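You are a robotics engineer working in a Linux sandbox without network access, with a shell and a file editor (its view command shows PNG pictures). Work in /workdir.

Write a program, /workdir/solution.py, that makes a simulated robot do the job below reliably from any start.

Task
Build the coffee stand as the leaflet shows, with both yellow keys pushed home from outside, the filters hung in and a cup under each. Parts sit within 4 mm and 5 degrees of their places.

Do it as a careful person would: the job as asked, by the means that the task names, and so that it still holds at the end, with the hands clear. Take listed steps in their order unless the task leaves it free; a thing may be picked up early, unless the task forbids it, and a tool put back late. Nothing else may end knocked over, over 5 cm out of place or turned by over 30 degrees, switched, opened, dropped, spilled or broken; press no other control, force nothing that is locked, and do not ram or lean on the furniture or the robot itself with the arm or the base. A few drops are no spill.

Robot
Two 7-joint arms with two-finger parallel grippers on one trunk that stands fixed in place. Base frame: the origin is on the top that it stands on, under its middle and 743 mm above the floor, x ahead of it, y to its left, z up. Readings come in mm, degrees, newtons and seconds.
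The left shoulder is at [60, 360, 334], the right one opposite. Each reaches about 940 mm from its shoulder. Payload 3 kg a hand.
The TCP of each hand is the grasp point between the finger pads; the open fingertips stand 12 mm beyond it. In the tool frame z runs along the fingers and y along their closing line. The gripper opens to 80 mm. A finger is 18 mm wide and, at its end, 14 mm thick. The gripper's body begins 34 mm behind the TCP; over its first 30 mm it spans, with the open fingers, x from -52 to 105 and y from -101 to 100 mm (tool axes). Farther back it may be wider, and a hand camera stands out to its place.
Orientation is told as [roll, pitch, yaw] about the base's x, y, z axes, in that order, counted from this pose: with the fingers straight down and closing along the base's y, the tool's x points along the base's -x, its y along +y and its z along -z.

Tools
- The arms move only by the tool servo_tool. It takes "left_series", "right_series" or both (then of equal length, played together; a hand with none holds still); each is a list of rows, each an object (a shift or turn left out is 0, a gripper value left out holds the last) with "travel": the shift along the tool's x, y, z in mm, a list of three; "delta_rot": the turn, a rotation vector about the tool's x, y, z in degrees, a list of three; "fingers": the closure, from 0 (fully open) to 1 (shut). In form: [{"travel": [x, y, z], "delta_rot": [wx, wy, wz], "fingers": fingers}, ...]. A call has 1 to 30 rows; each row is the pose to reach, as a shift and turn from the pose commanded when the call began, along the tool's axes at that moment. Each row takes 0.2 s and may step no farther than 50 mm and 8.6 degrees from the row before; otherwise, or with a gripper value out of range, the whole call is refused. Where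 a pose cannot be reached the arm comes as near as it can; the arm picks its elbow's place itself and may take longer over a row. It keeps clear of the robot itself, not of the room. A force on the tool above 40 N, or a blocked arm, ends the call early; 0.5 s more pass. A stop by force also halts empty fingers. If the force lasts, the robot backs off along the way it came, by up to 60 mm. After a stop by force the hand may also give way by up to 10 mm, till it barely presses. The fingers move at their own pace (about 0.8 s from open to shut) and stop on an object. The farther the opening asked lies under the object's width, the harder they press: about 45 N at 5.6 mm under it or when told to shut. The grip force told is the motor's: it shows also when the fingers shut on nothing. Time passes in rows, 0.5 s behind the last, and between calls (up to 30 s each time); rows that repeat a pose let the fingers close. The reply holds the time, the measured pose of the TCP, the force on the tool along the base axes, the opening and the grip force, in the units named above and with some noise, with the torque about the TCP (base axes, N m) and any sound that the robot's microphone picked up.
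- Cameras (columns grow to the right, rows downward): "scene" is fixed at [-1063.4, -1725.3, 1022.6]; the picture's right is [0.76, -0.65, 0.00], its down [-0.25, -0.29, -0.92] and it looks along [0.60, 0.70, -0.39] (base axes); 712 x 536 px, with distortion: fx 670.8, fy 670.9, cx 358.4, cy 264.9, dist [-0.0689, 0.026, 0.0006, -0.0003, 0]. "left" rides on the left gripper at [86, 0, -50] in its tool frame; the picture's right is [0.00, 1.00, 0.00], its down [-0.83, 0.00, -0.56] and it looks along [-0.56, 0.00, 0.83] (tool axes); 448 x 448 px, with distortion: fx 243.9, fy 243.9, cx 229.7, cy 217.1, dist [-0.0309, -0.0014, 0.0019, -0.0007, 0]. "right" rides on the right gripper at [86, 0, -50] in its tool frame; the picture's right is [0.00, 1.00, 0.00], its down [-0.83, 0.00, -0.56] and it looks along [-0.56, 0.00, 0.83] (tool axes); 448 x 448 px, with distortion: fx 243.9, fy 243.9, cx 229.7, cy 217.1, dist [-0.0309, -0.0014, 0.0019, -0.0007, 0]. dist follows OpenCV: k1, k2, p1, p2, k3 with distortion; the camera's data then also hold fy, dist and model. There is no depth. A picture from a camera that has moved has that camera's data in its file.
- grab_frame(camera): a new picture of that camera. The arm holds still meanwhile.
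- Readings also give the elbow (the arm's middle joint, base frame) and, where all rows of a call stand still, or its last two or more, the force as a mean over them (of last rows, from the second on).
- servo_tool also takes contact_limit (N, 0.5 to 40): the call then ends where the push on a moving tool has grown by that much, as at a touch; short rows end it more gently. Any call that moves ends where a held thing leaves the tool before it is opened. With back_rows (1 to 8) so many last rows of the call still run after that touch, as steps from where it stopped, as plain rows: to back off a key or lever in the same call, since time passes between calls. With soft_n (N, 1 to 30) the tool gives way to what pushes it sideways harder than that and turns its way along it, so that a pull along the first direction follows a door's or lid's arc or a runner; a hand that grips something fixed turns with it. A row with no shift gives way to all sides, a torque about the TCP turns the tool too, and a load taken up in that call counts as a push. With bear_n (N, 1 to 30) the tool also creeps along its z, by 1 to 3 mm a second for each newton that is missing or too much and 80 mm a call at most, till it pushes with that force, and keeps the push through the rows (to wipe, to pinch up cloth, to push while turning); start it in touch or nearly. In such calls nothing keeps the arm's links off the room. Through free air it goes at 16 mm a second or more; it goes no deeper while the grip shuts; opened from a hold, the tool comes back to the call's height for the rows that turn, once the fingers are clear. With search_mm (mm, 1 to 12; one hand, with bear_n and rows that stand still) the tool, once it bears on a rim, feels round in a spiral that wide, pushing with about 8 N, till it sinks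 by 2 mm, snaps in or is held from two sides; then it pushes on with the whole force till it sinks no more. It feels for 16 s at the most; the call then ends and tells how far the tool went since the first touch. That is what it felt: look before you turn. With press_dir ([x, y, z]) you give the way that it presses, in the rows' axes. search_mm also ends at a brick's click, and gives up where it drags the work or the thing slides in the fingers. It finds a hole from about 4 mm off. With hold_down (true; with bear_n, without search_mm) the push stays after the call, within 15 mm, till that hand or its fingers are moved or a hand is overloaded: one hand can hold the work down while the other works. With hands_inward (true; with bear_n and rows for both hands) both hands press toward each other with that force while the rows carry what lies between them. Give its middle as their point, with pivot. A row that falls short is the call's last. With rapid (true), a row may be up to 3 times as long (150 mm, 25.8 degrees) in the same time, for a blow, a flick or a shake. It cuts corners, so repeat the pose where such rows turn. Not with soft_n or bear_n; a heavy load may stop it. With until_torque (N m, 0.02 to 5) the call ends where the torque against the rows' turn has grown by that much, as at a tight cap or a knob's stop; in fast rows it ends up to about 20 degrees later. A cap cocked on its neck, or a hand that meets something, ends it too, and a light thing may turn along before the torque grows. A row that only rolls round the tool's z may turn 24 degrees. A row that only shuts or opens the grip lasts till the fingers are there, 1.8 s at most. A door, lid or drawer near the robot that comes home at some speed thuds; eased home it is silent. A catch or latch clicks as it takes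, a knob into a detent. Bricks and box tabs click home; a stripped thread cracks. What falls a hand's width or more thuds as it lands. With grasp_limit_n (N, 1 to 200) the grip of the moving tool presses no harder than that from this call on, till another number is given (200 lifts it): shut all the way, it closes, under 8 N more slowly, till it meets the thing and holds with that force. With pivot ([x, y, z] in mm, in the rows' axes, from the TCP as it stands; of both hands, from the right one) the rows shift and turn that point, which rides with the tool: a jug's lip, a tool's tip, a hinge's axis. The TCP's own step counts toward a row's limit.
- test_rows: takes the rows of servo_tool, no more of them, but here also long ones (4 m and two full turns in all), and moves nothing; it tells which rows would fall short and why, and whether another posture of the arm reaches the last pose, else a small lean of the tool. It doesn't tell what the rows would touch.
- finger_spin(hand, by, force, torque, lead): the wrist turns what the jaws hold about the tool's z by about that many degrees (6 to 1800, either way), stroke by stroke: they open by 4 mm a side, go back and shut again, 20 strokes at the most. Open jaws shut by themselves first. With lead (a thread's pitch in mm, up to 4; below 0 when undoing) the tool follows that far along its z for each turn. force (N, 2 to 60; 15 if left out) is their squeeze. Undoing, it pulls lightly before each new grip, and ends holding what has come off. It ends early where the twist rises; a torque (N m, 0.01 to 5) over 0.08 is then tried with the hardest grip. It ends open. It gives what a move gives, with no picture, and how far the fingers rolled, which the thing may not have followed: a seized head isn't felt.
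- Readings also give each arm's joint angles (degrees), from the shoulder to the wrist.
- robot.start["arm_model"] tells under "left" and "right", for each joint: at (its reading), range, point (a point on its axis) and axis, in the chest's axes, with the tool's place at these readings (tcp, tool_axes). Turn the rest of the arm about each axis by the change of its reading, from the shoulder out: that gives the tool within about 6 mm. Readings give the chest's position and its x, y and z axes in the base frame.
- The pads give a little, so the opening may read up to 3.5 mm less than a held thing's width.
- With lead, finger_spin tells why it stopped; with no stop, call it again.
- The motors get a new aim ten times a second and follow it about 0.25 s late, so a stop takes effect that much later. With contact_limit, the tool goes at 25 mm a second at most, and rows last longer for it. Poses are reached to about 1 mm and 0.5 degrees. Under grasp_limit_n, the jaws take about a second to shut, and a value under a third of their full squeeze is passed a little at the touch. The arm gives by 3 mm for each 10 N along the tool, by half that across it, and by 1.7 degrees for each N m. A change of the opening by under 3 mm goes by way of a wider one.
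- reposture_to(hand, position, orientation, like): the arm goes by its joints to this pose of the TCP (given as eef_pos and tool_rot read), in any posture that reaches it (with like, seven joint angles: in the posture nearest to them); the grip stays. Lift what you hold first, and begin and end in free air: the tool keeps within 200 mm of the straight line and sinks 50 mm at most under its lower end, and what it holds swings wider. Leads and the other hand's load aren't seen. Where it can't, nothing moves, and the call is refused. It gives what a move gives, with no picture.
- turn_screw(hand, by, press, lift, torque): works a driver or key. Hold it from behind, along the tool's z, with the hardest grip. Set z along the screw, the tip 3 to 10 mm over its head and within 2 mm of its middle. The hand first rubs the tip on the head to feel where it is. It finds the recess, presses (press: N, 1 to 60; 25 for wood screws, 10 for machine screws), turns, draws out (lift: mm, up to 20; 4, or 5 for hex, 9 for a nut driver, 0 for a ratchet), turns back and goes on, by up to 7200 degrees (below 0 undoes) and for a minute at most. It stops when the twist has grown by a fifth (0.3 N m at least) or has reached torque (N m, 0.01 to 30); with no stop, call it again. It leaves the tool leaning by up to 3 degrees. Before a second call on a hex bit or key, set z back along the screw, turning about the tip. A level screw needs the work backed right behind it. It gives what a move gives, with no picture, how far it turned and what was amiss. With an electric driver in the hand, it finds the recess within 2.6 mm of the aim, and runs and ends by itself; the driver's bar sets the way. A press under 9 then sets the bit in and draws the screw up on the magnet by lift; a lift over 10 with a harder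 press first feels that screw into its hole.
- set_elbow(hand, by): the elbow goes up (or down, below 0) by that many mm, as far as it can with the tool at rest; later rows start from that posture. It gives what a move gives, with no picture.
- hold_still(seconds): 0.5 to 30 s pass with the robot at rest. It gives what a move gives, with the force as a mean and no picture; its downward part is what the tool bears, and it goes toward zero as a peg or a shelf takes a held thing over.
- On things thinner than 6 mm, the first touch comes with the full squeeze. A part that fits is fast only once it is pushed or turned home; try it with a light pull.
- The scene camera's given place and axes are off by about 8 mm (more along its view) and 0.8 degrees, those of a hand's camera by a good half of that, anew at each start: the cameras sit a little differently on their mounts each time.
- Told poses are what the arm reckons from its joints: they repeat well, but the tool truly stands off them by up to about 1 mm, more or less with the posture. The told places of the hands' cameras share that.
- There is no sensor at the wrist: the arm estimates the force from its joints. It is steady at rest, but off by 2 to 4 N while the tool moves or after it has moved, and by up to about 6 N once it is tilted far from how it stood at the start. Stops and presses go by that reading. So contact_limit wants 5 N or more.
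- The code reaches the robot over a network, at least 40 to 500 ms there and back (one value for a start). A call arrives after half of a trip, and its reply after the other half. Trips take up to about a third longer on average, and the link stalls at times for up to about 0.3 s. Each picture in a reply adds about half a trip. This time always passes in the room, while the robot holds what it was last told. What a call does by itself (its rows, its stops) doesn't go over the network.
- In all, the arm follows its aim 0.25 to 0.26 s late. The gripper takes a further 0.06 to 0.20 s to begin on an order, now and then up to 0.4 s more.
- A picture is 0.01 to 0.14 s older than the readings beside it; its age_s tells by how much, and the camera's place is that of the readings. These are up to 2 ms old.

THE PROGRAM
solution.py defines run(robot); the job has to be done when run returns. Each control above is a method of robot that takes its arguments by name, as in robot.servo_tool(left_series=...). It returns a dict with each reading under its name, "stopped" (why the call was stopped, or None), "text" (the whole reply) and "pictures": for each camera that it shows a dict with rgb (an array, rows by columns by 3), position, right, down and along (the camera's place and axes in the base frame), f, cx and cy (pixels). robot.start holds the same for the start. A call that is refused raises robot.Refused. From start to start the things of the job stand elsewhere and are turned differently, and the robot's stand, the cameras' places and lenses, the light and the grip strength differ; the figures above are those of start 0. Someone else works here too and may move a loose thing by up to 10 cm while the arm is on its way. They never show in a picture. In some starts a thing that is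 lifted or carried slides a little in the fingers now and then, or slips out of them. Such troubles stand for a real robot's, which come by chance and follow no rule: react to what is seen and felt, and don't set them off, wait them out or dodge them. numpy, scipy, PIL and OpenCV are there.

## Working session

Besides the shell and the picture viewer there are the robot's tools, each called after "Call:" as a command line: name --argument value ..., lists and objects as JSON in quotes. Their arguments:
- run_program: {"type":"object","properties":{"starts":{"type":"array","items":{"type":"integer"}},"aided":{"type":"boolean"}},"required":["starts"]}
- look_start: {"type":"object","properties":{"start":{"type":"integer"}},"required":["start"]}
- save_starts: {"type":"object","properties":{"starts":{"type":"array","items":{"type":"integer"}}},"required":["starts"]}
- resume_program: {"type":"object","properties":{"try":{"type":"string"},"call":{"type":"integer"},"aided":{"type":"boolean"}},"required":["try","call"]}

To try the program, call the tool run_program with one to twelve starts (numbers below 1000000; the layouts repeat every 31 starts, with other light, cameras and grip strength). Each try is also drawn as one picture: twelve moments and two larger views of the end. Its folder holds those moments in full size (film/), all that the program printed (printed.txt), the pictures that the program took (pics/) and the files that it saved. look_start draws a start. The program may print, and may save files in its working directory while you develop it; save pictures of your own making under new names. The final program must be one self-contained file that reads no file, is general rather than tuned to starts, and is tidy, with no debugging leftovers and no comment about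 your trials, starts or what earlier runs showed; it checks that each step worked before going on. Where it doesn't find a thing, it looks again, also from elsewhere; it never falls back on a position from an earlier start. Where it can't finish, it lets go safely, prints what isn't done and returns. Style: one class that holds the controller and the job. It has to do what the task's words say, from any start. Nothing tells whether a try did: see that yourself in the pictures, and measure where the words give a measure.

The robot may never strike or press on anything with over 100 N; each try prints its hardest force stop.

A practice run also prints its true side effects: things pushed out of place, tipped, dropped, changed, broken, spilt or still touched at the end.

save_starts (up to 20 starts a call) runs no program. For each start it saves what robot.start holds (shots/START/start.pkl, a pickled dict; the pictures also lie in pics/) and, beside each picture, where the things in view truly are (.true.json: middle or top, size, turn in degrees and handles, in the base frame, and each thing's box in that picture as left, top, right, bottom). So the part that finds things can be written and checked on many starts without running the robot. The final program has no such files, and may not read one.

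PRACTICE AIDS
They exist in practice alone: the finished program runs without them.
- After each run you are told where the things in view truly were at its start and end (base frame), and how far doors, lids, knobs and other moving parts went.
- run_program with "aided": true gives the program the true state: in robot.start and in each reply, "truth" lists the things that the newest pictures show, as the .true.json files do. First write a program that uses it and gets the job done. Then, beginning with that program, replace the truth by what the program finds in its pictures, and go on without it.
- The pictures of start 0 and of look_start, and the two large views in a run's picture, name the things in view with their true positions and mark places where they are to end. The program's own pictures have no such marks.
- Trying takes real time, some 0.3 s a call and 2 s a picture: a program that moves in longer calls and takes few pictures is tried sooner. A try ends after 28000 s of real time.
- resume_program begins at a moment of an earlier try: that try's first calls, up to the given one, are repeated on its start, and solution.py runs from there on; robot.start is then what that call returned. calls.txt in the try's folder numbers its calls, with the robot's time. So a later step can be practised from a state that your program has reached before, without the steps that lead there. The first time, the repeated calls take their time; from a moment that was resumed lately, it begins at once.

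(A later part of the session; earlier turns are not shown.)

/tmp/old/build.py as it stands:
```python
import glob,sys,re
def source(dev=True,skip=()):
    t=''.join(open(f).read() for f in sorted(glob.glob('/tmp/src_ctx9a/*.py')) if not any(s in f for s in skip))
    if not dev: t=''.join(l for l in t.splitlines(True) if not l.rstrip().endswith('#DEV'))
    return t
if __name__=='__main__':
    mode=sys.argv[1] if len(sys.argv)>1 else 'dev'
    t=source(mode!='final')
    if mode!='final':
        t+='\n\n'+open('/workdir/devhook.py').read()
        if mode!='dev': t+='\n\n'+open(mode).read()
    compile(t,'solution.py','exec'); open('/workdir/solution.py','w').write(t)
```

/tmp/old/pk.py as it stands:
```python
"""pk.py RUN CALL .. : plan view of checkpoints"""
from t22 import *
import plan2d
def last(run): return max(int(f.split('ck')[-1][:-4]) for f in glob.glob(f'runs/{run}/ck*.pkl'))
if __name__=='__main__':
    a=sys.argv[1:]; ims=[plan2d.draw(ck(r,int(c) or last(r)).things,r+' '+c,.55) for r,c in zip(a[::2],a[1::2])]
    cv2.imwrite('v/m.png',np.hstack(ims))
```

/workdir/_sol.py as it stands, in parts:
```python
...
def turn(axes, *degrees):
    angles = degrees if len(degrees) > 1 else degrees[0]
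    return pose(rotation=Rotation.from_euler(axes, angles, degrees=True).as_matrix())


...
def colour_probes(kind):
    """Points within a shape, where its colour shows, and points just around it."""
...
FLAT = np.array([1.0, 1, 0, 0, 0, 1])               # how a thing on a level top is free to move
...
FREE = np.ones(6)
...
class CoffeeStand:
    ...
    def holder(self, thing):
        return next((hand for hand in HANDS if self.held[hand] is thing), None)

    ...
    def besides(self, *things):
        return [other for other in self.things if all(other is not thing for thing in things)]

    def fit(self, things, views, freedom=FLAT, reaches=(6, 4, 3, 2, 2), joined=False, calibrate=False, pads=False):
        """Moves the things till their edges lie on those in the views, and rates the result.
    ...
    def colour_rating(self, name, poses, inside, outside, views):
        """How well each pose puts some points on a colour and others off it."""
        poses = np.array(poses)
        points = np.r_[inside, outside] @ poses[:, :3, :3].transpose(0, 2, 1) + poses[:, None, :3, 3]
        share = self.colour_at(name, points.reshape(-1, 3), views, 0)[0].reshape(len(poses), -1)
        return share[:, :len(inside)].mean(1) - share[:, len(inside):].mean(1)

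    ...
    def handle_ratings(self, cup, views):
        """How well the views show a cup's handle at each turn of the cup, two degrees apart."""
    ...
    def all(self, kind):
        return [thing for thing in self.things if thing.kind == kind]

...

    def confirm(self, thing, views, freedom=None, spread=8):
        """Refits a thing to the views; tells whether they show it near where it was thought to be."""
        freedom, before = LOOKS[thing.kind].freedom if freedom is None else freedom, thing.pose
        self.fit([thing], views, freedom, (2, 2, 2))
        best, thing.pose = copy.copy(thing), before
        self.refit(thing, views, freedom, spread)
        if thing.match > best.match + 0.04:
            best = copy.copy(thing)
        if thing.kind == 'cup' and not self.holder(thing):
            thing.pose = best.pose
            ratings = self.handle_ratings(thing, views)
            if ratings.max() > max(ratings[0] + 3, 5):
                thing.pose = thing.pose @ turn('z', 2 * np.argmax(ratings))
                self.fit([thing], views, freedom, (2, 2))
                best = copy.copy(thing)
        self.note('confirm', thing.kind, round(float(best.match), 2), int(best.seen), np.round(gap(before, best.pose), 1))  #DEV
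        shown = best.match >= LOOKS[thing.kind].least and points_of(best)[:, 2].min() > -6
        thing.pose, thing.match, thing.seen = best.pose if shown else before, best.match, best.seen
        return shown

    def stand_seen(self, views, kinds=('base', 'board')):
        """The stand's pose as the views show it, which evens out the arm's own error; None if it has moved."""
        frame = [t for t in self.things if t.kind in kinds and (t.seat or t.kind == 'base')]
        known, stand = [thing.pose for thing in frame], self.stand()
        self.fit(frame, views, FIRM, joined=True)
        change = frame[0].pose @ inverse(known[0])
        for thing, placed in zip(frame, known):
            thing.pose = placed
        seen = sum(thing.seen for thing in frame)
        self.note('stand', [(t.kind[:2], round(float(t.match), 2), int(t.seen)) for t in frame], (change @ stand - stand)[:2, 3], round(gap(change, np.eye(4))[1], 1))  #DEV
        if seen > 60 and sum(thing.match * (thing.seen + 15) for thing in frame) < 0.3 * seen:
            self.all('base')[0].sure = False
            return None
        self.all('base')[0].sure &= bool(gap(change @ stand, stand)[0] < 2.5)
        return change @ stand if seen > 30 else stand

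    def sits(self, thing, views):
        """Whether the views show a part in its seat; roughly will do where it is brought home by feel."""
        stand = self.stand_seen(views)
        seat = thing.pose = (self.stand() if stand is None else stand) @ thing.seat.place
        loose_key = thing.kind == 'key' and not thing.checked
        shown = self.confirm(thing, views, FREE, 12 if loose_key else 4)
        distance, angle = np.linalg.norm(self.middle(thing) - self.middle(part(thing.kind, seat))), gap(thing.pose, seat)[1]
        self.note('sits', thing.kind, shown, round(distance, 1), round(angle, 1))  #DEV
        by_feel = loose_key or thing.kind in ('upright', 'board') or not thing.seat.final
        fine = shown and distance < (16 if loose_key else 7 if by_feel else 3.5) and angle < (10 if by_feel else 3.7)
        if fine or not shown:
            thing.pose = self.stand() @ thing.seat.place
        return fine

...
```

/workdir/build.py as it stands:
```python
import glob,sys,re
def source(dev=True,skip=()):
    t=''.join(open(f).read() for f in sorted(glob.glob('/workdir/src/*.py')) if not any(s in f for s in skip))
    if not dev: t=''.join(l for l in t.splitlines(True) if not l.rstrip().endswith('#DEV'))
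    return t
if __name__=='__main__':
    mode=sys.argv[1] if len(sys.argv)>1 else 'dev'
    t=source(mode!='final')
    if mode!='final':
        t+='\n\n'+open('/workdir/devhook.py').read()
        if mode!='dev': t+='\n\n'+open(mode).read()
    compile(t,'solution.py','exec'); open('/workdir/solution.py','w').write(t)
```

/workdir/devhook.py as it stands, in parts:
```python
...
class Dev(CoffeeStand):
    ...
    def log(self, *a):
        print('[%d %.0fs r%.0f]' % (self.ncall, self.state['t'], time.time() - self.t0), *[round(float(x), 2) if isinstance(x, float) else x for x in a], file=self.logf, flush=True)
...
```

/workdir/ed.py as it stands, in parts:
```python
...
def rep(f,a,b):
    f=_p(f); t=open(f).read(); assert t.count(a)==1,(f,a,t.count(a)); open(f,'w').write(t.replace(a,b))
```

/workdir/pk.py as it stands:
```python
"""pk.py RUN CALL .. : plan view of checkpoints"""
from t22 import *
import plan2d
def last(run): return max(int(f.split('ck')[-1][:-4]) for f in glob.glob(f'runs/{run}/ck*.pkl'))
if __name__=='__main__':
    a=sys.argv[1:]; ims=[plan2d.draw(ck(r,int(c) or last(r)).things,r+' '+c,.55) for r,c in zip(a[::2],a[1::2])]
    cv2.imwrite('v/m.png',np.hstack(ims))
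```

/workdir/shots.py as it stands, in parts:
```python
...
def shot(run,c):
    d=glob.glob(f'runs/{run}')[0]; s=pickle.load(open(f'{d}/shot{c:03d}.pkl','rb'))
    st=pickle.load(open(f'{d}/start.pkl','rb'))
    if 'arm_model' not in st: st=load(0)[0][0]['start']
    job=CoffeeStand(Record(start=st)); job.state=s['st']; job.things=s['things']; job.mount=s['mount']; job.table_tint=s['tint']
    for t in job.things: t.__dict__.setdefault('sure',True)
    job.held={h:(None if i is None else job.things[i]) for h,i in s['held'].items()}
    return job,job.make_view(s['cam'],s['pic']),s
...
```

```bash
cd /workdir && sed -n 756,800p runs/021_start58/log.txt | cut -c1-170; cat shots.py | head -30; cat ed.py
```

```text
[529 1096s r2109]     truth [([331.0, -174.0, 179.0], -154.0, 0), ([329.0, -54.0, 179.0], 168.0, 0)] [([359.0, -110.0, 15.0], -90.0)] mine [([325.5, -57.8, 178.6], -180),
[529 1096s r2109] CHECKPOINT 529
[529 1096s r2114] MOVE filter left to -1 True [ 358.9 -161.6  214. ] cost 1.1 w 13.5
[530 1101s r2118]   repos r dq=1 [ 255.1 -116.2  338.4] F [-2.7 -0.1 -2.7] op 29.6 
[531 1104s r2120]   repos r dq=1 [ 393.8 -318.2  355.2] F [-3.4  2.  -1.2] op 29.6 
[532 1106s r2122]   repos r dq=2 [ 352.1 -587.7  394.4] F [-3.8  2.  -1. ] op 29.6 
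[533 1109s r2125]   repos r dq=1 [  95.4 -763.2  459.6] F [0.  0.8 0.3] op 29.6 
[534 1111s r2127]   repos l dq=1 [452.3 621.7 415.9] F [-1.1 -1.4 -0.5] op 30.4 
[535 1114s r2130]   repos l dq=0 [565.2 200.9 366.5] F [-0.1 -2.4  0.2] op 30.4 
[536 1117s r2132]   repos l dq=18 [ 266.7 -180.5  312.8] F [-1.1 -0.8  0.7] op 30.4 
[537 1117s r2135]   look l
[538 1120s r2136]   servo l  [ 247.2 -141.3  301.7] F [-0.1 -2.7  0.8] op 30.4 
[539 1120s r2138]   look l
[540 1122s r2139]   servo l  [ 266.9 -180.2  313.3] F [-1.8 -0.7 -0.3] op 30.4 
[540 1122s r2139] confirm filter 0.77 419 [1.8 1.2]
[541 1124s r2141]   servo l  [ 271.4 -192.   261.7] F [-1.2 -0.7  0.9] op 30.4 
[542 1126s r2143]   servo l contac=7 [ 275.6 -199.9  223.9] F [-1.  -1.5  0.9] op 30.4 
[543 1128s r2145]   servo l  [ 275.9 -199.7  224. ] F [-0.9 -1.6  0.6] op 12.2 
[544 1129s r2147]   servo l contac=25 [ 276.9 -199.4  234.4] F [-0.9 -1.2 -0.1] op 12.2 
[545 1132s r2150]   servo l  [ 275.1 -199.4  331.4] F [-0.2 -1.3 -1.1] op 12.2 
[546 1134s r2153]   repos l dq=3 [ 266.7 -161.5  351.1] F [-0.8 -1.9  0.3] op 12.2 
[547 1134s r2155]   look l
[547 1134s r2155] confirm filter 0.56 371 [0.7 0.7]
[547 1134s r2155] stand [('ba', 0.0, 0), ('bo', 0.37, 10)] [0.2 0. ] 0.0
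[548 1135s r2156]   servo l  [ 266.7 -161.2  349.5] F [-0.6 -1.9  0.2] op 12.2 
[549 1138s r2159]   servo l  [ 266.7 -162.   285.9] F [-1.  -2.7  1.9] op 12.2 
[550 1138s r2161]   look l
[550 1138s r2161] confirm filter 0.55 369 [0.4 1.1]
[550 1138s r2161] stand [('ba', 0.0, 0), ('bo', 0.53, 24)] [0.6 0. ] 0.0
[551 1140s r2163]   servo l  [ 266.8 -162.   285.7] F [-1.6 -2.1  1.9] op 12.2 
[552 1143s r2168]   servo l contac=6 [ 267.4 -160.9  224.2] F [-1.4 -2.2  1.8] op 12.2 TOUCH
[552 1143s r2168] sink short [0 0] -0.73
[553 1145s r2171]   servo l  [ 267.5 -160.8  224.1] F [-0.2 -1.6  0.3] op 30.4 
[554 1146s r2172]   servo l  [ 267.3 -154.   248. ] F [-1.3 -2.1 -0.4] op 30.4 
[555 1148s r2174]   servo l  [ 266.1 -137.6  311.3] F [-1.2 -1.6 -1.3] op 30.4 
[556 1148s r2175]   look l
[556 1148s r2175] stand [('ba', 0.0, 0), ('bo', 0.71, 79)] [0.8 0.1] 0.0
[556 1148s r2175] confirm filter 0.79 208 [2.  2.6]
[556 1148s r2175] sits filter True 2.2 2.6
[556 1148s r2175]     truth [([329.0, -162.0, 179.0], -180.0, 0), ([329.0, -54.0, 179.0], 168.0, 0)] [([359.0, -110.0, 15.0], -90.0)] mine [([325.5, -57.8, 178.6], -180),
[556 1148s r2175] set filter True [0. 0.]
[556 1148s r2175]     truth [([329.0, -162.0, 179.0], -180.0, 0), ([329.0, -54.0, 179.0], 168.0, 0)] [([359.0, -110.0, 15.0], -90.0)] mine [([325.5, -57.8, 178.6], -180),
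[556 1148s r2175] CHECKPOINT 556
[556 1148s r2176] MOVE rack right to None True [ 332.9 -437.2   -0. ] cost 2.0 w 38
[557 1152s r2179]   repos l dq=2 [540.6 209.1 362. ] F [-0.6 -1.7  0.7] op 30.4 
"""python3 shots.py RUN call.. [-o] : montage of shots, -o overlays the model"""
from dev import *
import glob
def shot(run,c):
    d=glob.glob(f'runs/{run}')[0]; s=pickle.load(open(f'{d}/shot{c:03d}.pkl','rb'))
    st=pickle.load(open(f'{d}/start.pkl','rb'))
    if 'arm_model' not in st: st=load(0)[0][0]['start']
    job=CoffeeStand(Record(start=st)); job.state=s['st']; job.things=s['things']; job.mount=s['mount']; job.table_tint=s['tint']
    for t in job.things: t.__dict__.setdefault('sure',True)
    job.held={h:(None if i is None else job.things[i]) for h,i in s['held'].items()}
    return job,job.make_view(s['cam'],s['pic']),s
if __name__=='__main__':
    ims=[]; run=sys.argv[1]; ov='-o' in sys.argv; sc=1.4 if '-b' not in sys.argv else 2
    for a in sys.argv[2:]:
        if a[0]=='-': continue
        if not a.isdigit(): run=a; continue
        job,v,s=shot(run,int(a)); im=overlay(job,v,job.things if ov else [],sc); cv2.putText(im,a,(5,20),0,0.7,(0,255,255),2); ims.append(im)
    n=3 if len(ims)>4 or len(ims)==3 else 2
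    if len(ims)==1: n=1
    while len(ims)%n: ims.append(ims[0]*0)
    cv2.imwrite('v/m.png',np.vstack([np.hstack(ims[i:i+n]) for i in range(0,len(ims),n)]))
def _p(f): return '/workdir/src/'+f+('' if f.endswith('.py') else '.py')
def sub(f,a,b,new):
    f=_p(f); t=open(f).read(); i=t.index(a); j=t.index(b,i+1) if b else len(t); open(f,'w').write(t[:i]+new+t[j:])
def rep(f,a,b):
    f=_p(f); t=open(f).read(); assert t.count(a)==1,(f,a,t.count(a)); open(f,'w').write(t.replace(a,b))
```

```bash
cd /workdir && head -5 runs/021_start49/calls.txt | cut -c1-300; grep -c REFUSED runs/02[01]_*/log.txt; grep -h REFUSED runs/021_start49/log.txt | cut -c1-260 | head -30; cat t53.py; grep -n "def pinches" -A14 src/15_grasps.py; grep -n "^MORTISE_X\|^SEAT\|^BASE_TOP\|TENON" src/10_shapes.py
```

```text
1 2.9 s reposture_to
2 5.0 s reposture_to
3 6.5 s reposture_to
4 6.6 s grab_frame
5 8.2 s reposture_to
runs/020_start31/log.txt:4
runs/020_start34/log.txt:0
runs/020_start36/log.txt:0
runs/020_start37/log.txt:0
runs/020_start39/log.txt:0
runs/020_start41/log.txt:0
runs/020_start42/log.txt:0
runs/020_start45/log.txt:26
runs/020_start46/log.txt:0
runs/020_start47/log.txt:2
runs/020_start71/log.txt:0
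runs/020_start82/log.txt:0
runs/021_start36/log.txt:5
runs/021_start45/log.txt:1
runs/021_start46/log.txt:0
runs/021_start47/log.txt:0
runs/021_start49/log.txt:15
runs/021_start50/log.txt:0
runs/021_start53/log.txt:8
runs/021_start55/log.txt:0
runs/021_start57/log.txt:4
runs/021_start58/log.txt:0
runs/021_start60/log.txt:4
runs/021_start61/log.txt:0
[411 697s r1403]   reposture_to left REFUSED it found no way there; nothing moved [  -2.   -7.   -4.  133. -149.  -26. -113.] [  13.  -10.    2.  138. -108.   -4. -110.] [536. 125. 347.]
[412 697s r1404]   reposture_to left REFUSED it found no way there; nothing moved [  -2.   -7.   -4.  133. -149.  -26. -113.] [  14.   -2.    5.  128. -110.   -0. -105.] [579.  89. 346.]
[413 697s r1406]   reposture_to left REFUSED it found no way there; nothing moved [  -2.   -7.   -4.  133. -149.  -26. -113.] [  14.   -0.    0.  126. -114.    7. -114.] [630. 160. 346.]
[418 705s r1430]   reposture_to left REFUSED it found no way there; nothing moved [ -61.  -21.   52.  137. -122.  -14. -130.] [  -8.  -19.   33.  142.  -73.   13. -117.] [536. 103. 380.]
[419 705s r1431]   reposture_to left REFUSED it found no way there; nothing moved [ -61.  -21.   52.  137. -122.  -14. -130.] [  -8.  -19.   33.  142.  -73.   13. -117.] [536. 103. 380.]
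[420 705s r1432]   reposture_to left REFUSED it found no way there; nothing moved [ -61.  -21.   52.  137. -122.  -14. -130.] [ -10.  -10.   34.  132.  -76.   14. -116.] [586.  93. 395.]
[424 712s r1449]   reposture_to left REFUSED it found no way there; nothing moved [ -24.  -39.   24.  151. -117.  -21. -130.] [ -30.   -3.   14.  136.  -95.   20. -121.] [610. 507. 303.]
[425 712s r1450]   reposture_to left REFUSED it found no way there; nothing moved [ -24.  -39.   24.  151. -117.  -21. -130.] [  10.  -20.   21.  141.  -74.   11. -113.] [500.  45. 413.]
[426 712s r1450]   reposture_to left REFUSED it found no way there; nothing moved [ -24.  -39.   24.  151. -117.  -21. -130.] [  10.  -28.   19.  149.  -71.   10. -117.] [472.  77. 413.]
[427 712s r1452]   reposture_to left REFUSED it found no way there; nothing moved [ -24.  -39.   24.  151. -117.  -21. -130.] [   9.  -30.   17.  149.  -70.   10. -120.] [483. 100. 422.]
[428 712s r1454]   reposture_to left REFUSED it found no way there; nothing moved [ -24.  -39.   24.  151. -117.  -21. -130.] [   5.  -26.   16.  145.  -79.    7. -120.] [511. 116. 433.]
[429 712s r1457]   reposture_to left REFUSED it found no way there; nothing moved [ -24.  -39.   24.  151. -117.  -21. -130.] [  12.  -40.   18.  154.  -67.   15. -121.] [446. 112. 444.]
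[430 712s r1466]   reposture_to left REFUSED it found no way there; nothing moved [ -24.  -39.   24.  151. -117.  -21. -130.] [ -2. -22.  12. 150. -75.  13. -90.] [537. 241. 347.]
[431 712s r1467]   reposture_to left REFUSED it found no way there; nothing moved [ -24.  -39.   24.  151. -117.  -21. -130.] [ -2. -32.  11. 158. -76.  13. -90.] [498. 263. 360.]
[432 712s r1468]   reposture_to left REFUSED it found no way there; nothing moved [ -24.  -39.   24.  151. -117.  -21. -130.] [ -17.    3.   -9.  125. -105.   -7. -103.] [637. 517. 333.]
from pk import *
import re,glob
for f in sorted(glob.glob('runs/019_*/log.txt')+glob.glob('runs/02*/log.txt')):
    run=f.split('/')[1]; seen=set(); job=None
    for l in open(f):
        if 'REFUSED' in l and 'reposture' in l:
            n=int(l[1:].split()[0]); a=re.findall(r'\[([^\[\]]*)\]',l)
            h='left' if 'reposture_to left' in l else 'right'
            q0,q=(np.radians(np.array(x.split(),float)) for x in a[-3:-1])
            key=(h,tuple(np.round(q,1)))
            if key in seen: continue
            seen.add(key)
            cks=sorted(int(re.findall(r'ck(\d+)',x)[0]) for x in glob.glob(f'runs/{run}/ck*.pkl'))
            job=ck(run,max(c for c in cks if c<=n)); job=job[0] if isinstance(job,tuple) else job
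            out=[]
            for qq in (q,):
                tools,balls=job.arm_balls(h,qq[None]); other=job.whole_arm(HANDS[h=='left'],PARKED)
                outer=np.concatenate([balls[:,8:],job.spread(tools,hand_balls(80)[::12])],1)
                def gaps(a,b):
                    ap=np.linalg.norm(a[:,:,None,:3]-b[:,None,:,:3],axis=3); g=(ap-a[:,:,None,3]-b[:,None,:,3])[0]; i=np.unravel_index(g.argmin(),g.shape); return int(g.min()),int(i[0]),int(i[1])
                out+=['oth',gaps(np.concatenate([balls,outer],1),other[None]),'self',gaps(outer[:,6:],balls[:,:5]),'trunk',int(job.room(outer,job.all('trunk'),200,-1000)[0]),'things',int(job.room(balls[:,6:],[t for t in job.things if t.kind!='trunk'],200)[0])]
            print(run,n,h[0],np.degrees(q).round().astype(int),tools[0,:3,3].round(),*out)
73:def pinches():
74-    """From above, around the back of a key's head and the far face of the tenon that it goes through."""
75-    return [grasp(shift(-3) @ turn('z', 90) @ frame, 34, abs(tilt) / 40, 68)
76-            for frame, tilt, _ in from_above(0, (0, -12, 12, -24, 24), floor=9.7)]
77-
78-
79-def filter_grasps(up):
80-    """By the green grip; where the filter only has to be moved, also by its ring, its rim or its bag."""
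81-    upmost = np.degrees(np.arctan2(-up[1], up[2]))
82-    rolls = [0] + [s * roll for roll in (7, 14, 22, 32, 45, 60, 75, 90, 110, 130, 150, 170) for s in SIDES]
83-    by_grip = [grasp(shift(x, 0, GRIP_Z) @ turn('x', upmost + roll) @ turn('y', tilt) @ turn('z', yaw) @ DOWN
84-                     @ shift(z=-depth), 13.5, abs(tilt) / 60 + abs(x - 76) / 40 + depth / 8, 30)
85-               for x in (76, 92) for roll in rolls for depth in (3, 7)
86-               for tilt in (-50, -35, -20, -10, 0, 10, 20, 35, 50) for yaw in (0, 180)]
87-    by_ring = [grasp(turn('z', around) @ shift(44, 0, 2.5) @ turn('y', 90) @ turn('z', yaw) @ DOWN, 5, 3, 22, False)
92:MORTISE_X, SEAT_X = 125.0, 52.0         # from the stand's middle to an upright and to a cup
93:BASE_TOP, SEAT_Z, TENON = 30.0, 27.0, 20.0
```

```bash
cd /workdir && for r in 020_start45 021_start49 021_start36 021_start53 021_start57 021_start60 020_start31; do echo == $r; grep "MOVE\|REFUSED" runs/$r/log.txt | grep -B1 REFUSED | grep -v "^--" | sed 's/reposture_to//; s/it found no way there; nothing moved//; s/  */ /g' | awk '/MOVE/{n=0; print; next} {if(n++<2) print}' | cut -c1-200; done
```

```text
== 020_start45
[357 605s r1041] MOVE cup right to -1 True [ 329.3 -237.4 27. ] cost 2.9 w 55.5
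[362 614s r1051] right REFUSED [ 68. 28. 2. 112. -43. 49. -58.] [ 73. 39. -1. 95. -38. 54. -62.] [332. 256. 120.]
[364 616s r1053] right REFUSED [ 65. 8. 2. 137. -46. 44. -56.] [ 73. 39. -1. 95. -38. 54. -62.] [332. 256. 120.]
[368 619s r1063] MOVE cup right to -1 True [ 329.3 -237.4 27. ] cost 10.8 w 55.5
[369 619s r1068] right REFUSED [ 59. -1. 2. 114. -36. 58. -77.] [ 73. 39. -1. 95. -38. 54. -62.] [332. 256. 120.]
[372 627s r1071] right REFUSED [ 70. 17. 4. 112. -37. 59. -64.] [ 73. 39. -1. 95. -38. 54. -62.] [332. 256. 120.]
[376 629s r1078] MOVE cup left to None False [ 499.6 -124.5 0. ] cost 13.9 w 55.5
[393 665s r1121] left REFUSED [ -6. -20. 3. 137. -121. -8. -105.] [ 17. -3. 5. 128. -79. 10. -113.] [607. 78. 386.]
[394 665s r1122] left REFUSED [ -6. -20. 3. 137. -121. -8. -105.] [ 18. -2. 8. 123. -79. 14. -110.] [615. 50. 417.]
== 021_start49
[395 668s r1335] MOVE board left to -1 True [326.8 -18.9 200. ] cost 2.3 w 38
[411 697s r1403] left REFUSED [ -2. -7. -4. 133. -149. -26. -113.] [ 13. -10. 2. 138. -108. -4. -110.] [536. 125. 347.]
[412 697s r1404] left REFUSED [ -2. -7. -4. 133. -149. -26. -113.] [ 14. -2. 5. 128. -110. -0. -105.] [579. 89. 346.]
== 021_start36
[471 749s r1551] MOVE filter left to 1 False [318.6 41.9 214. ] cost 5.7 w 13.5
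[487 786s r1624] left REFUSED [ 54. 66. 25. 14. 14. 106. 103.] [ 57. 44. 14. 51. 0. 117. 88.] [ 310. -223. 338.]
[489 787s r1629] left REFUSED [ 40. 53. 23. 30. 18. 110. 95.] [ 56. 28. -1. 77. -28. 150. 58.] [381. 44. 432.]
== 021_start53
[344 651s r1244] MOVE key right to 1 True [308.1 107.2 214. ] cost 0.5 w 16
[374 712s r1387] right REFUSED [ 62. 46. 2. 86. -22. 49. -28.] [ 73. 42. -5. 94. -40. 41. -76.] [362. 286. 107.]
[376 713s r1393] right REFUSED [ 55. 36. 3. 92. -20. 52. -36.] [ 73. 42. -5. 94. -40. 41. -76.] [362. 286. 107.]
[898 1735s r2847] MOVE rack right to None True [ 204.4 -558.1 -0. ] cost 2.0 w 38
[924 1790s r2906] right REFUSED [ 30. 71. -142. 151. 33. 114. -109.] [ 33. 73. -123. 166. 50. 100. -111.] [ 91. -579. 231.]
[926 1792s r2909] right REFUSED [ 35. 37. -124. 137. 42. 115. -122.] [ 33. 73. -123. 166. 50. 100. -111.] [ 91. -579. 231.]
== 021_start57
[169 317s r686] MOVE key right to None False [397.3 314. 0. ] cost 5.2 w 16
[187 356s r748] right REFUSED [ 73. 33. -6. 102. -46. 42. -78.] [ 76. 48. -7. 85. -42. 43. -78.] [370. 316. 103.]
[189 357s r750] right REFUSED [ 67. 26. -7. 104. -44. 41. -87.] [ 76. 48. -7. 85. -42. 43. -78.] [370. 316. 103.]
== 021_start60
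[535 909s r1882] MOVE filter right to 1 True [339.9 9. 214. ] cost 0.6 w 13.5
[567 967s r1976] right REFUSED [ 55. 50. 7. 78. -13. 45. 10.] [ 78. 42. -13. 91. -58. 36. 53.] [409. 314. 161.]
[569 968s r1978] right REFUSED [ 54. 33. 9. 94. -12. 46. 12.] [ 78. 42. -13. 91. -58. 36. 53.] [409. 314. 161.]
== 020_start31
[442 914s r1445] MOVE filter left to 1 True [320.1 55.8 214. ] cost 2.0 w 13.5
[450 936s r1468] left REFUSED [ 68. 21. 15. 127. -14. 61. -134.] [ 68. 31. 15. 109. -16. 69. -135.] [ 158. -161. 107.]
[452 938s r1470] left REFUSED [ 63. 13. 18. 127. -6. 60. -143.] [ 68. 31. 15. 109. -16. 69. -135.] [ 158. -161. 107.]
```

```bash
cd /workdir && cp -r src /tmp/src_ctx13a && cat > /tmp/e1.py <<'EOF'
import sys; sys.path.insert(0,'/workdir')
from ed import *
# 1, 2, 3
rep('80_look', """        if thing.kind == 'cup' and not self.holder(thing):
            thing.pose = best.pose
            ratings = self.handle_ratings(thing, views)
            if ratings.max() > max(ratings[0] + 3, 5):
                thing.pose = thing.pose @ turn('z', 2 * np.argmax(ratings))
                self.fit([thing], views, freedom, (2, 2))
                best = copy.copy(thing)
""", """        if thing.kind in ('cup', 'filter') and not self.holder(thing) and (yaw := self.handle_turn(best, views)):
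            thing.pose = best.pose @ turn('z', yaw)
            self.fit([thing], views, freedom, (2, 2))
            if thing.kind == 'cup' or thing.match > best.match:
                best = copy.copy(thing)
""")
rep('80_look', """    def confirm(self, thing, views, freedom=None, spread=8):""",
'''    def handle_turn(self, thing, views):
        """By how many degrees the views clearly show a cup's or a filter's handle to be turned farther."""
        if thing.kind == 'cup':
            ratings = self.handle_ratings(thing, views, self.besides(*self.all('cup')))
            return 2 * np.argmax(ratings) * (ratings.max() > max(ratings[0] + 3, 5))
        yaws = np.array(sorted(range(-50, 51), key=abs))
        ratings = self.colour_rating('green', [thing.pose @ turn('z', yaw) for yaw in yaws], *colour_probes('filter'), views)
        return yaws[np.argmax(ratings)] * (ratings.max() > max(ratings[0] + 0.1, 0.3))

    def confirm(self, thing, views, freedom=None, spread=8):''')
rep('80_look', "self.handle_ratings(thing, views, self.besides(*self.all('cup')))", "self.handle_ratings(thing, views)")
rep('80_look', """        if thing.kind in ('cup', 'filter') and not self.holder(thing) and (yaw := self.handle_turn(best, views)):
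            thing.pose = best.pose @ turn('z', yaw)
""", """        thing.pose = best.pose
        if thing.kind in ('cup', 'filter') and not self.holder(thing) and (yaw := self.handle_turn(thing, views)):
            thing.pose = thing.pose @ turn('z', yaw)
""")
rep('80_look', "if seen > 60 and sum(", "if seen > 120 and sum(")
rep('80_look', "shown = self.confirm(thing, views, FREE, 12 if loose_key else 4)", "shown = self.confirm(thing, views, FLAT if thing.kind == 'cup' else FREE, 12 if loose_key else 4)")
EOF
python3 /tmp/e1.py && python3 build.py dev && cat > t55.py <<'EOF'
from pk import *
import re,sys
kind=sys.argv[1]
for run in sys.argv[2:]:
    L=open(f'runs/{run}/log.txt').read().splitlines()
    # the review: last block of sits
    idx=[i for i,l in enumerate(L) if 'sits cup' in l and not any(' set ' in x for x in L[i:i+3])]
    calls=sorted({int(L[i][1:].split()[0]) for i in idx})[-1:]
    shots=sorted(int(f.split('shot')[-1][:-4]) for f in glob.glob(f'runs/{run}/shot*.pkl'))
    for c in calls:
        use=[s for s in shots if s<=c][-4:]
        job,_,s=shot(run,use[-1]); views=[shot(run,u)[1] for u in use]
        job.site=None
        out=[]
        job.note=lambda *a: out.append(a) if a[0]=='sits' else None
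        for t in job.all(kind):
            if t.seat:
                r=job.sits(t,views); print(run,c,r,out[-1][2:],round(float(t.match),2),int(t.seen))
        key=dict(filter='cloth').get(kind,kind); tr={ (t['name']):(t['centre'],t['yaw']) for u in use for t in shot(run,u)[2]['truth'] if key in t['name'] or 'base' in t['name']}
        print('   ',tr)
EOF
timeout 550 python3 t55.py filter 021_start{58,47,50,53,55,57} 2>&1 | cut -c1-250 & timeout 550 python3 t55.py cup 021_start{58,47,50,53,55,57,60,61,45,46,36} 2>&1 | cut -c1-250 > /tmp/o2; wait; cat /tmp/o2
```

```text
021_start58 598 False (np.True_, np.float64(4.9), np.float64(11.9)) 0.67 747
021_start58 598 True (np.True_, np.float64(2.3), np.float64(0.9)) 0.68 706
    {'coffee stand base': ([359.0, -110.0, 15.0], -90.0), 'cloth filter': ([329.0, -54.0, 179.0], 168.0)}
021_start47 709 True (np.True_, np.float64(3.5), np.float64(1.0)) 0.75 702
021_start47 709 True (np.True_, np.float64(2.1), np.float64(0.9)) 0.72 717
    {'coffee stand base': ([318.0, -5.0, 15.0], -90.0), 'cloth filter': ([287.0, -56.0, 179.0], -180.0)}
021_start50 623 True (np.True_, np.float64(1.0), np.float64(0.8)) 0.71 689
021_start50 623 True (np.True_, np.float64(1.6), np.float64(0.9)) 0.71 737
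    {'coffee stand base': ([306.0, -65.0, 15.0], -79.0), 'cloth filter': ([267.0, -19.0, 179.0], -169.0)}
021_start53 947 True (np.True_, np.float64(1.2), np.float64(1.1)) 0.68 703
021_start53 947 True (np.True_, np.float64(2.2), np.float64(0.9)) 0.7 750
    {'coffee stand base': ([316.0, -24.0, 15.0], -86.0), 'cloth filter': ([288.0, -79.0, 179.0], -176.0)}
021_start55 716 True (np.True_, np.float64(1.2), np.float64(1.0)) 0.66 671
021_start55 716 True (np.True_, np.float64(1.6), np.float64(1.1)) 0.66 709
    {'coffee stand base': ([346.0, -73.0, 15.0], -89.0), 'cloth filter': ([315.0, -125.0, 179.0], -179.0)}
021_start57 654 True (np.True_, np.float64(0.4), np.float64(1.0)) 0.67 732
021_start57 654 True (np.True_, np.float64(1.0), np.float64(1.1)) 0.64 732
    {'coffee stand base': ([345.0, -66.0, 15.0], 90.0), 'cloth filter': ([314.0, -119.0, 179.0], -180.0)}
021_start58 598 True (np.True_, np.float64(0.9), np.float64(1.2)) 0.52 33
021_start58 598 True (np.True_, np.float64(1.4), np.float64(1.2)) 0.54 39
    {'coffee stand base': ([359.0, -110.0, 15.0], -90.0), 'enamel cup': ([348.0, -162.0, 56.0], -180.0)}
021_start47 709 False (np.True_, np.float64(2.5), np.float64(4.1)) 0.56 26
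021_start47 709 True (np.True_, np.float64(0.4), np.float64(1.0)) 0.59 31
    {'coffee stand base': ([318.0, -5.0, 15.0], -90.0), 'enamel cup': ([306.0, 47.0, 56.0], -180.0)}
021_start50 623 True (np.True_, np.float64(0.7), np.float64(1.7)) 0.52 54
021_start50 623 True (np.True_, np.float64(1.1), np.float64(2.8)) 0.52 29
    {'coffee stand base': ([306.0, -65.0, 15.0], -79.0), 'enamel cup': ([305.0, -117.0, 56.0], -171.0)}
021_start53 947 True (np.True_, np.float64(0.4), np.float64(2.3)) 0.51 22
021_start53 947 False (np.False_, np.float64(0.0), np.float64(0.0)) 0.42 16
    {'coffee stand base': ([316.0, -24.0, 15.0], -86.0), 'enamel cup': ([308.0, -76.0, 56.0], -176.0)}
021_start55 716 True (np.True_, np.float64(0.5), np.float64(1.8)) 0.53 34
021_start55 716 True (np.True_, np.float64(0.3), np.float64(0.9)) 0.59 38
    {'coffee stand base': ([346.0, -73.0, 15.0], -89.0), 'enamel cup': ([335.0, -124.0, 56.0], 179.0)}
021_start57 654 True (np.True_, np.float64(0.4), np.float64(1.6)) 0.53 61
021_start57 654 True (np.True_, np.float64(0.6), np.float64(0.4)) 0.49 61
    {'coffee stand base': ([345.0, -66.0, 15.0], 90.0), 'enamel cup': ([334.0, -118.0, 56.0], 177.0)}
021_start60 719 False (np.False_, np.float64(0.0), np.float64(0.0)) 0.43 40
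021_start60 719 True (np.True_, np.float64(0.8), np.float64(0.6)) 0.55 40
    {'coffee stand base': ([340.0, -43.0, 15.0], -90.0), 'enamel cup': ([328.0, -94.0, 56.0], 179.0)}
021_start61 498 True (np.True_, np.float64(0.9), np.float64(0.3)) 0.54 27
021_start61 498 True (np.True_, np.float64(0.7), np.float64(1.9)) 0.54 26
    {'coffee stand base': ([355.0, -85.0, 15.0], -90.0), 'enamel cup': ([342.0, -34.0, 56.0], -180.0)}
021_start45 731 False (np.False_, np.float64(0.0), np.float64(0.0)) 0.41 24
021_start45 731 False (np.False_, np.float64(0.0), np.float64(0.0)) 0.44 26
    {'coffee stand base': ([309.0, -190.0, 15.0], -72.0), 'enamel cup': ([314.0, -244.0, 56.0], -161.0)}
021_start46 578 False (np.False_, np.float64(0.0), np.float64(0.0)) 0.39 34
021_start46 578 False (np.False_, np.float64(0.0), np.float64(0.0)) 0.37 33
    {'coffee stand base': ([333.0, -31.0, 15.0], -90.0), 'enamel cup': ([322.0, -82.0, 56.0], 179.0)}
021_start36 733 True (np.True_, np.float64(0.4), np.float64(0.8)) 0.46 38
021_start36 733 True (np.True_, np.float64(0.1), np.float64(1.8)) 0.53 43
    {'coffee stand base': ([319.0, -10.0, 15.0], -90.0), 'enamel cup': ([307.0, 42.0, 56.0], -180.0)}
```

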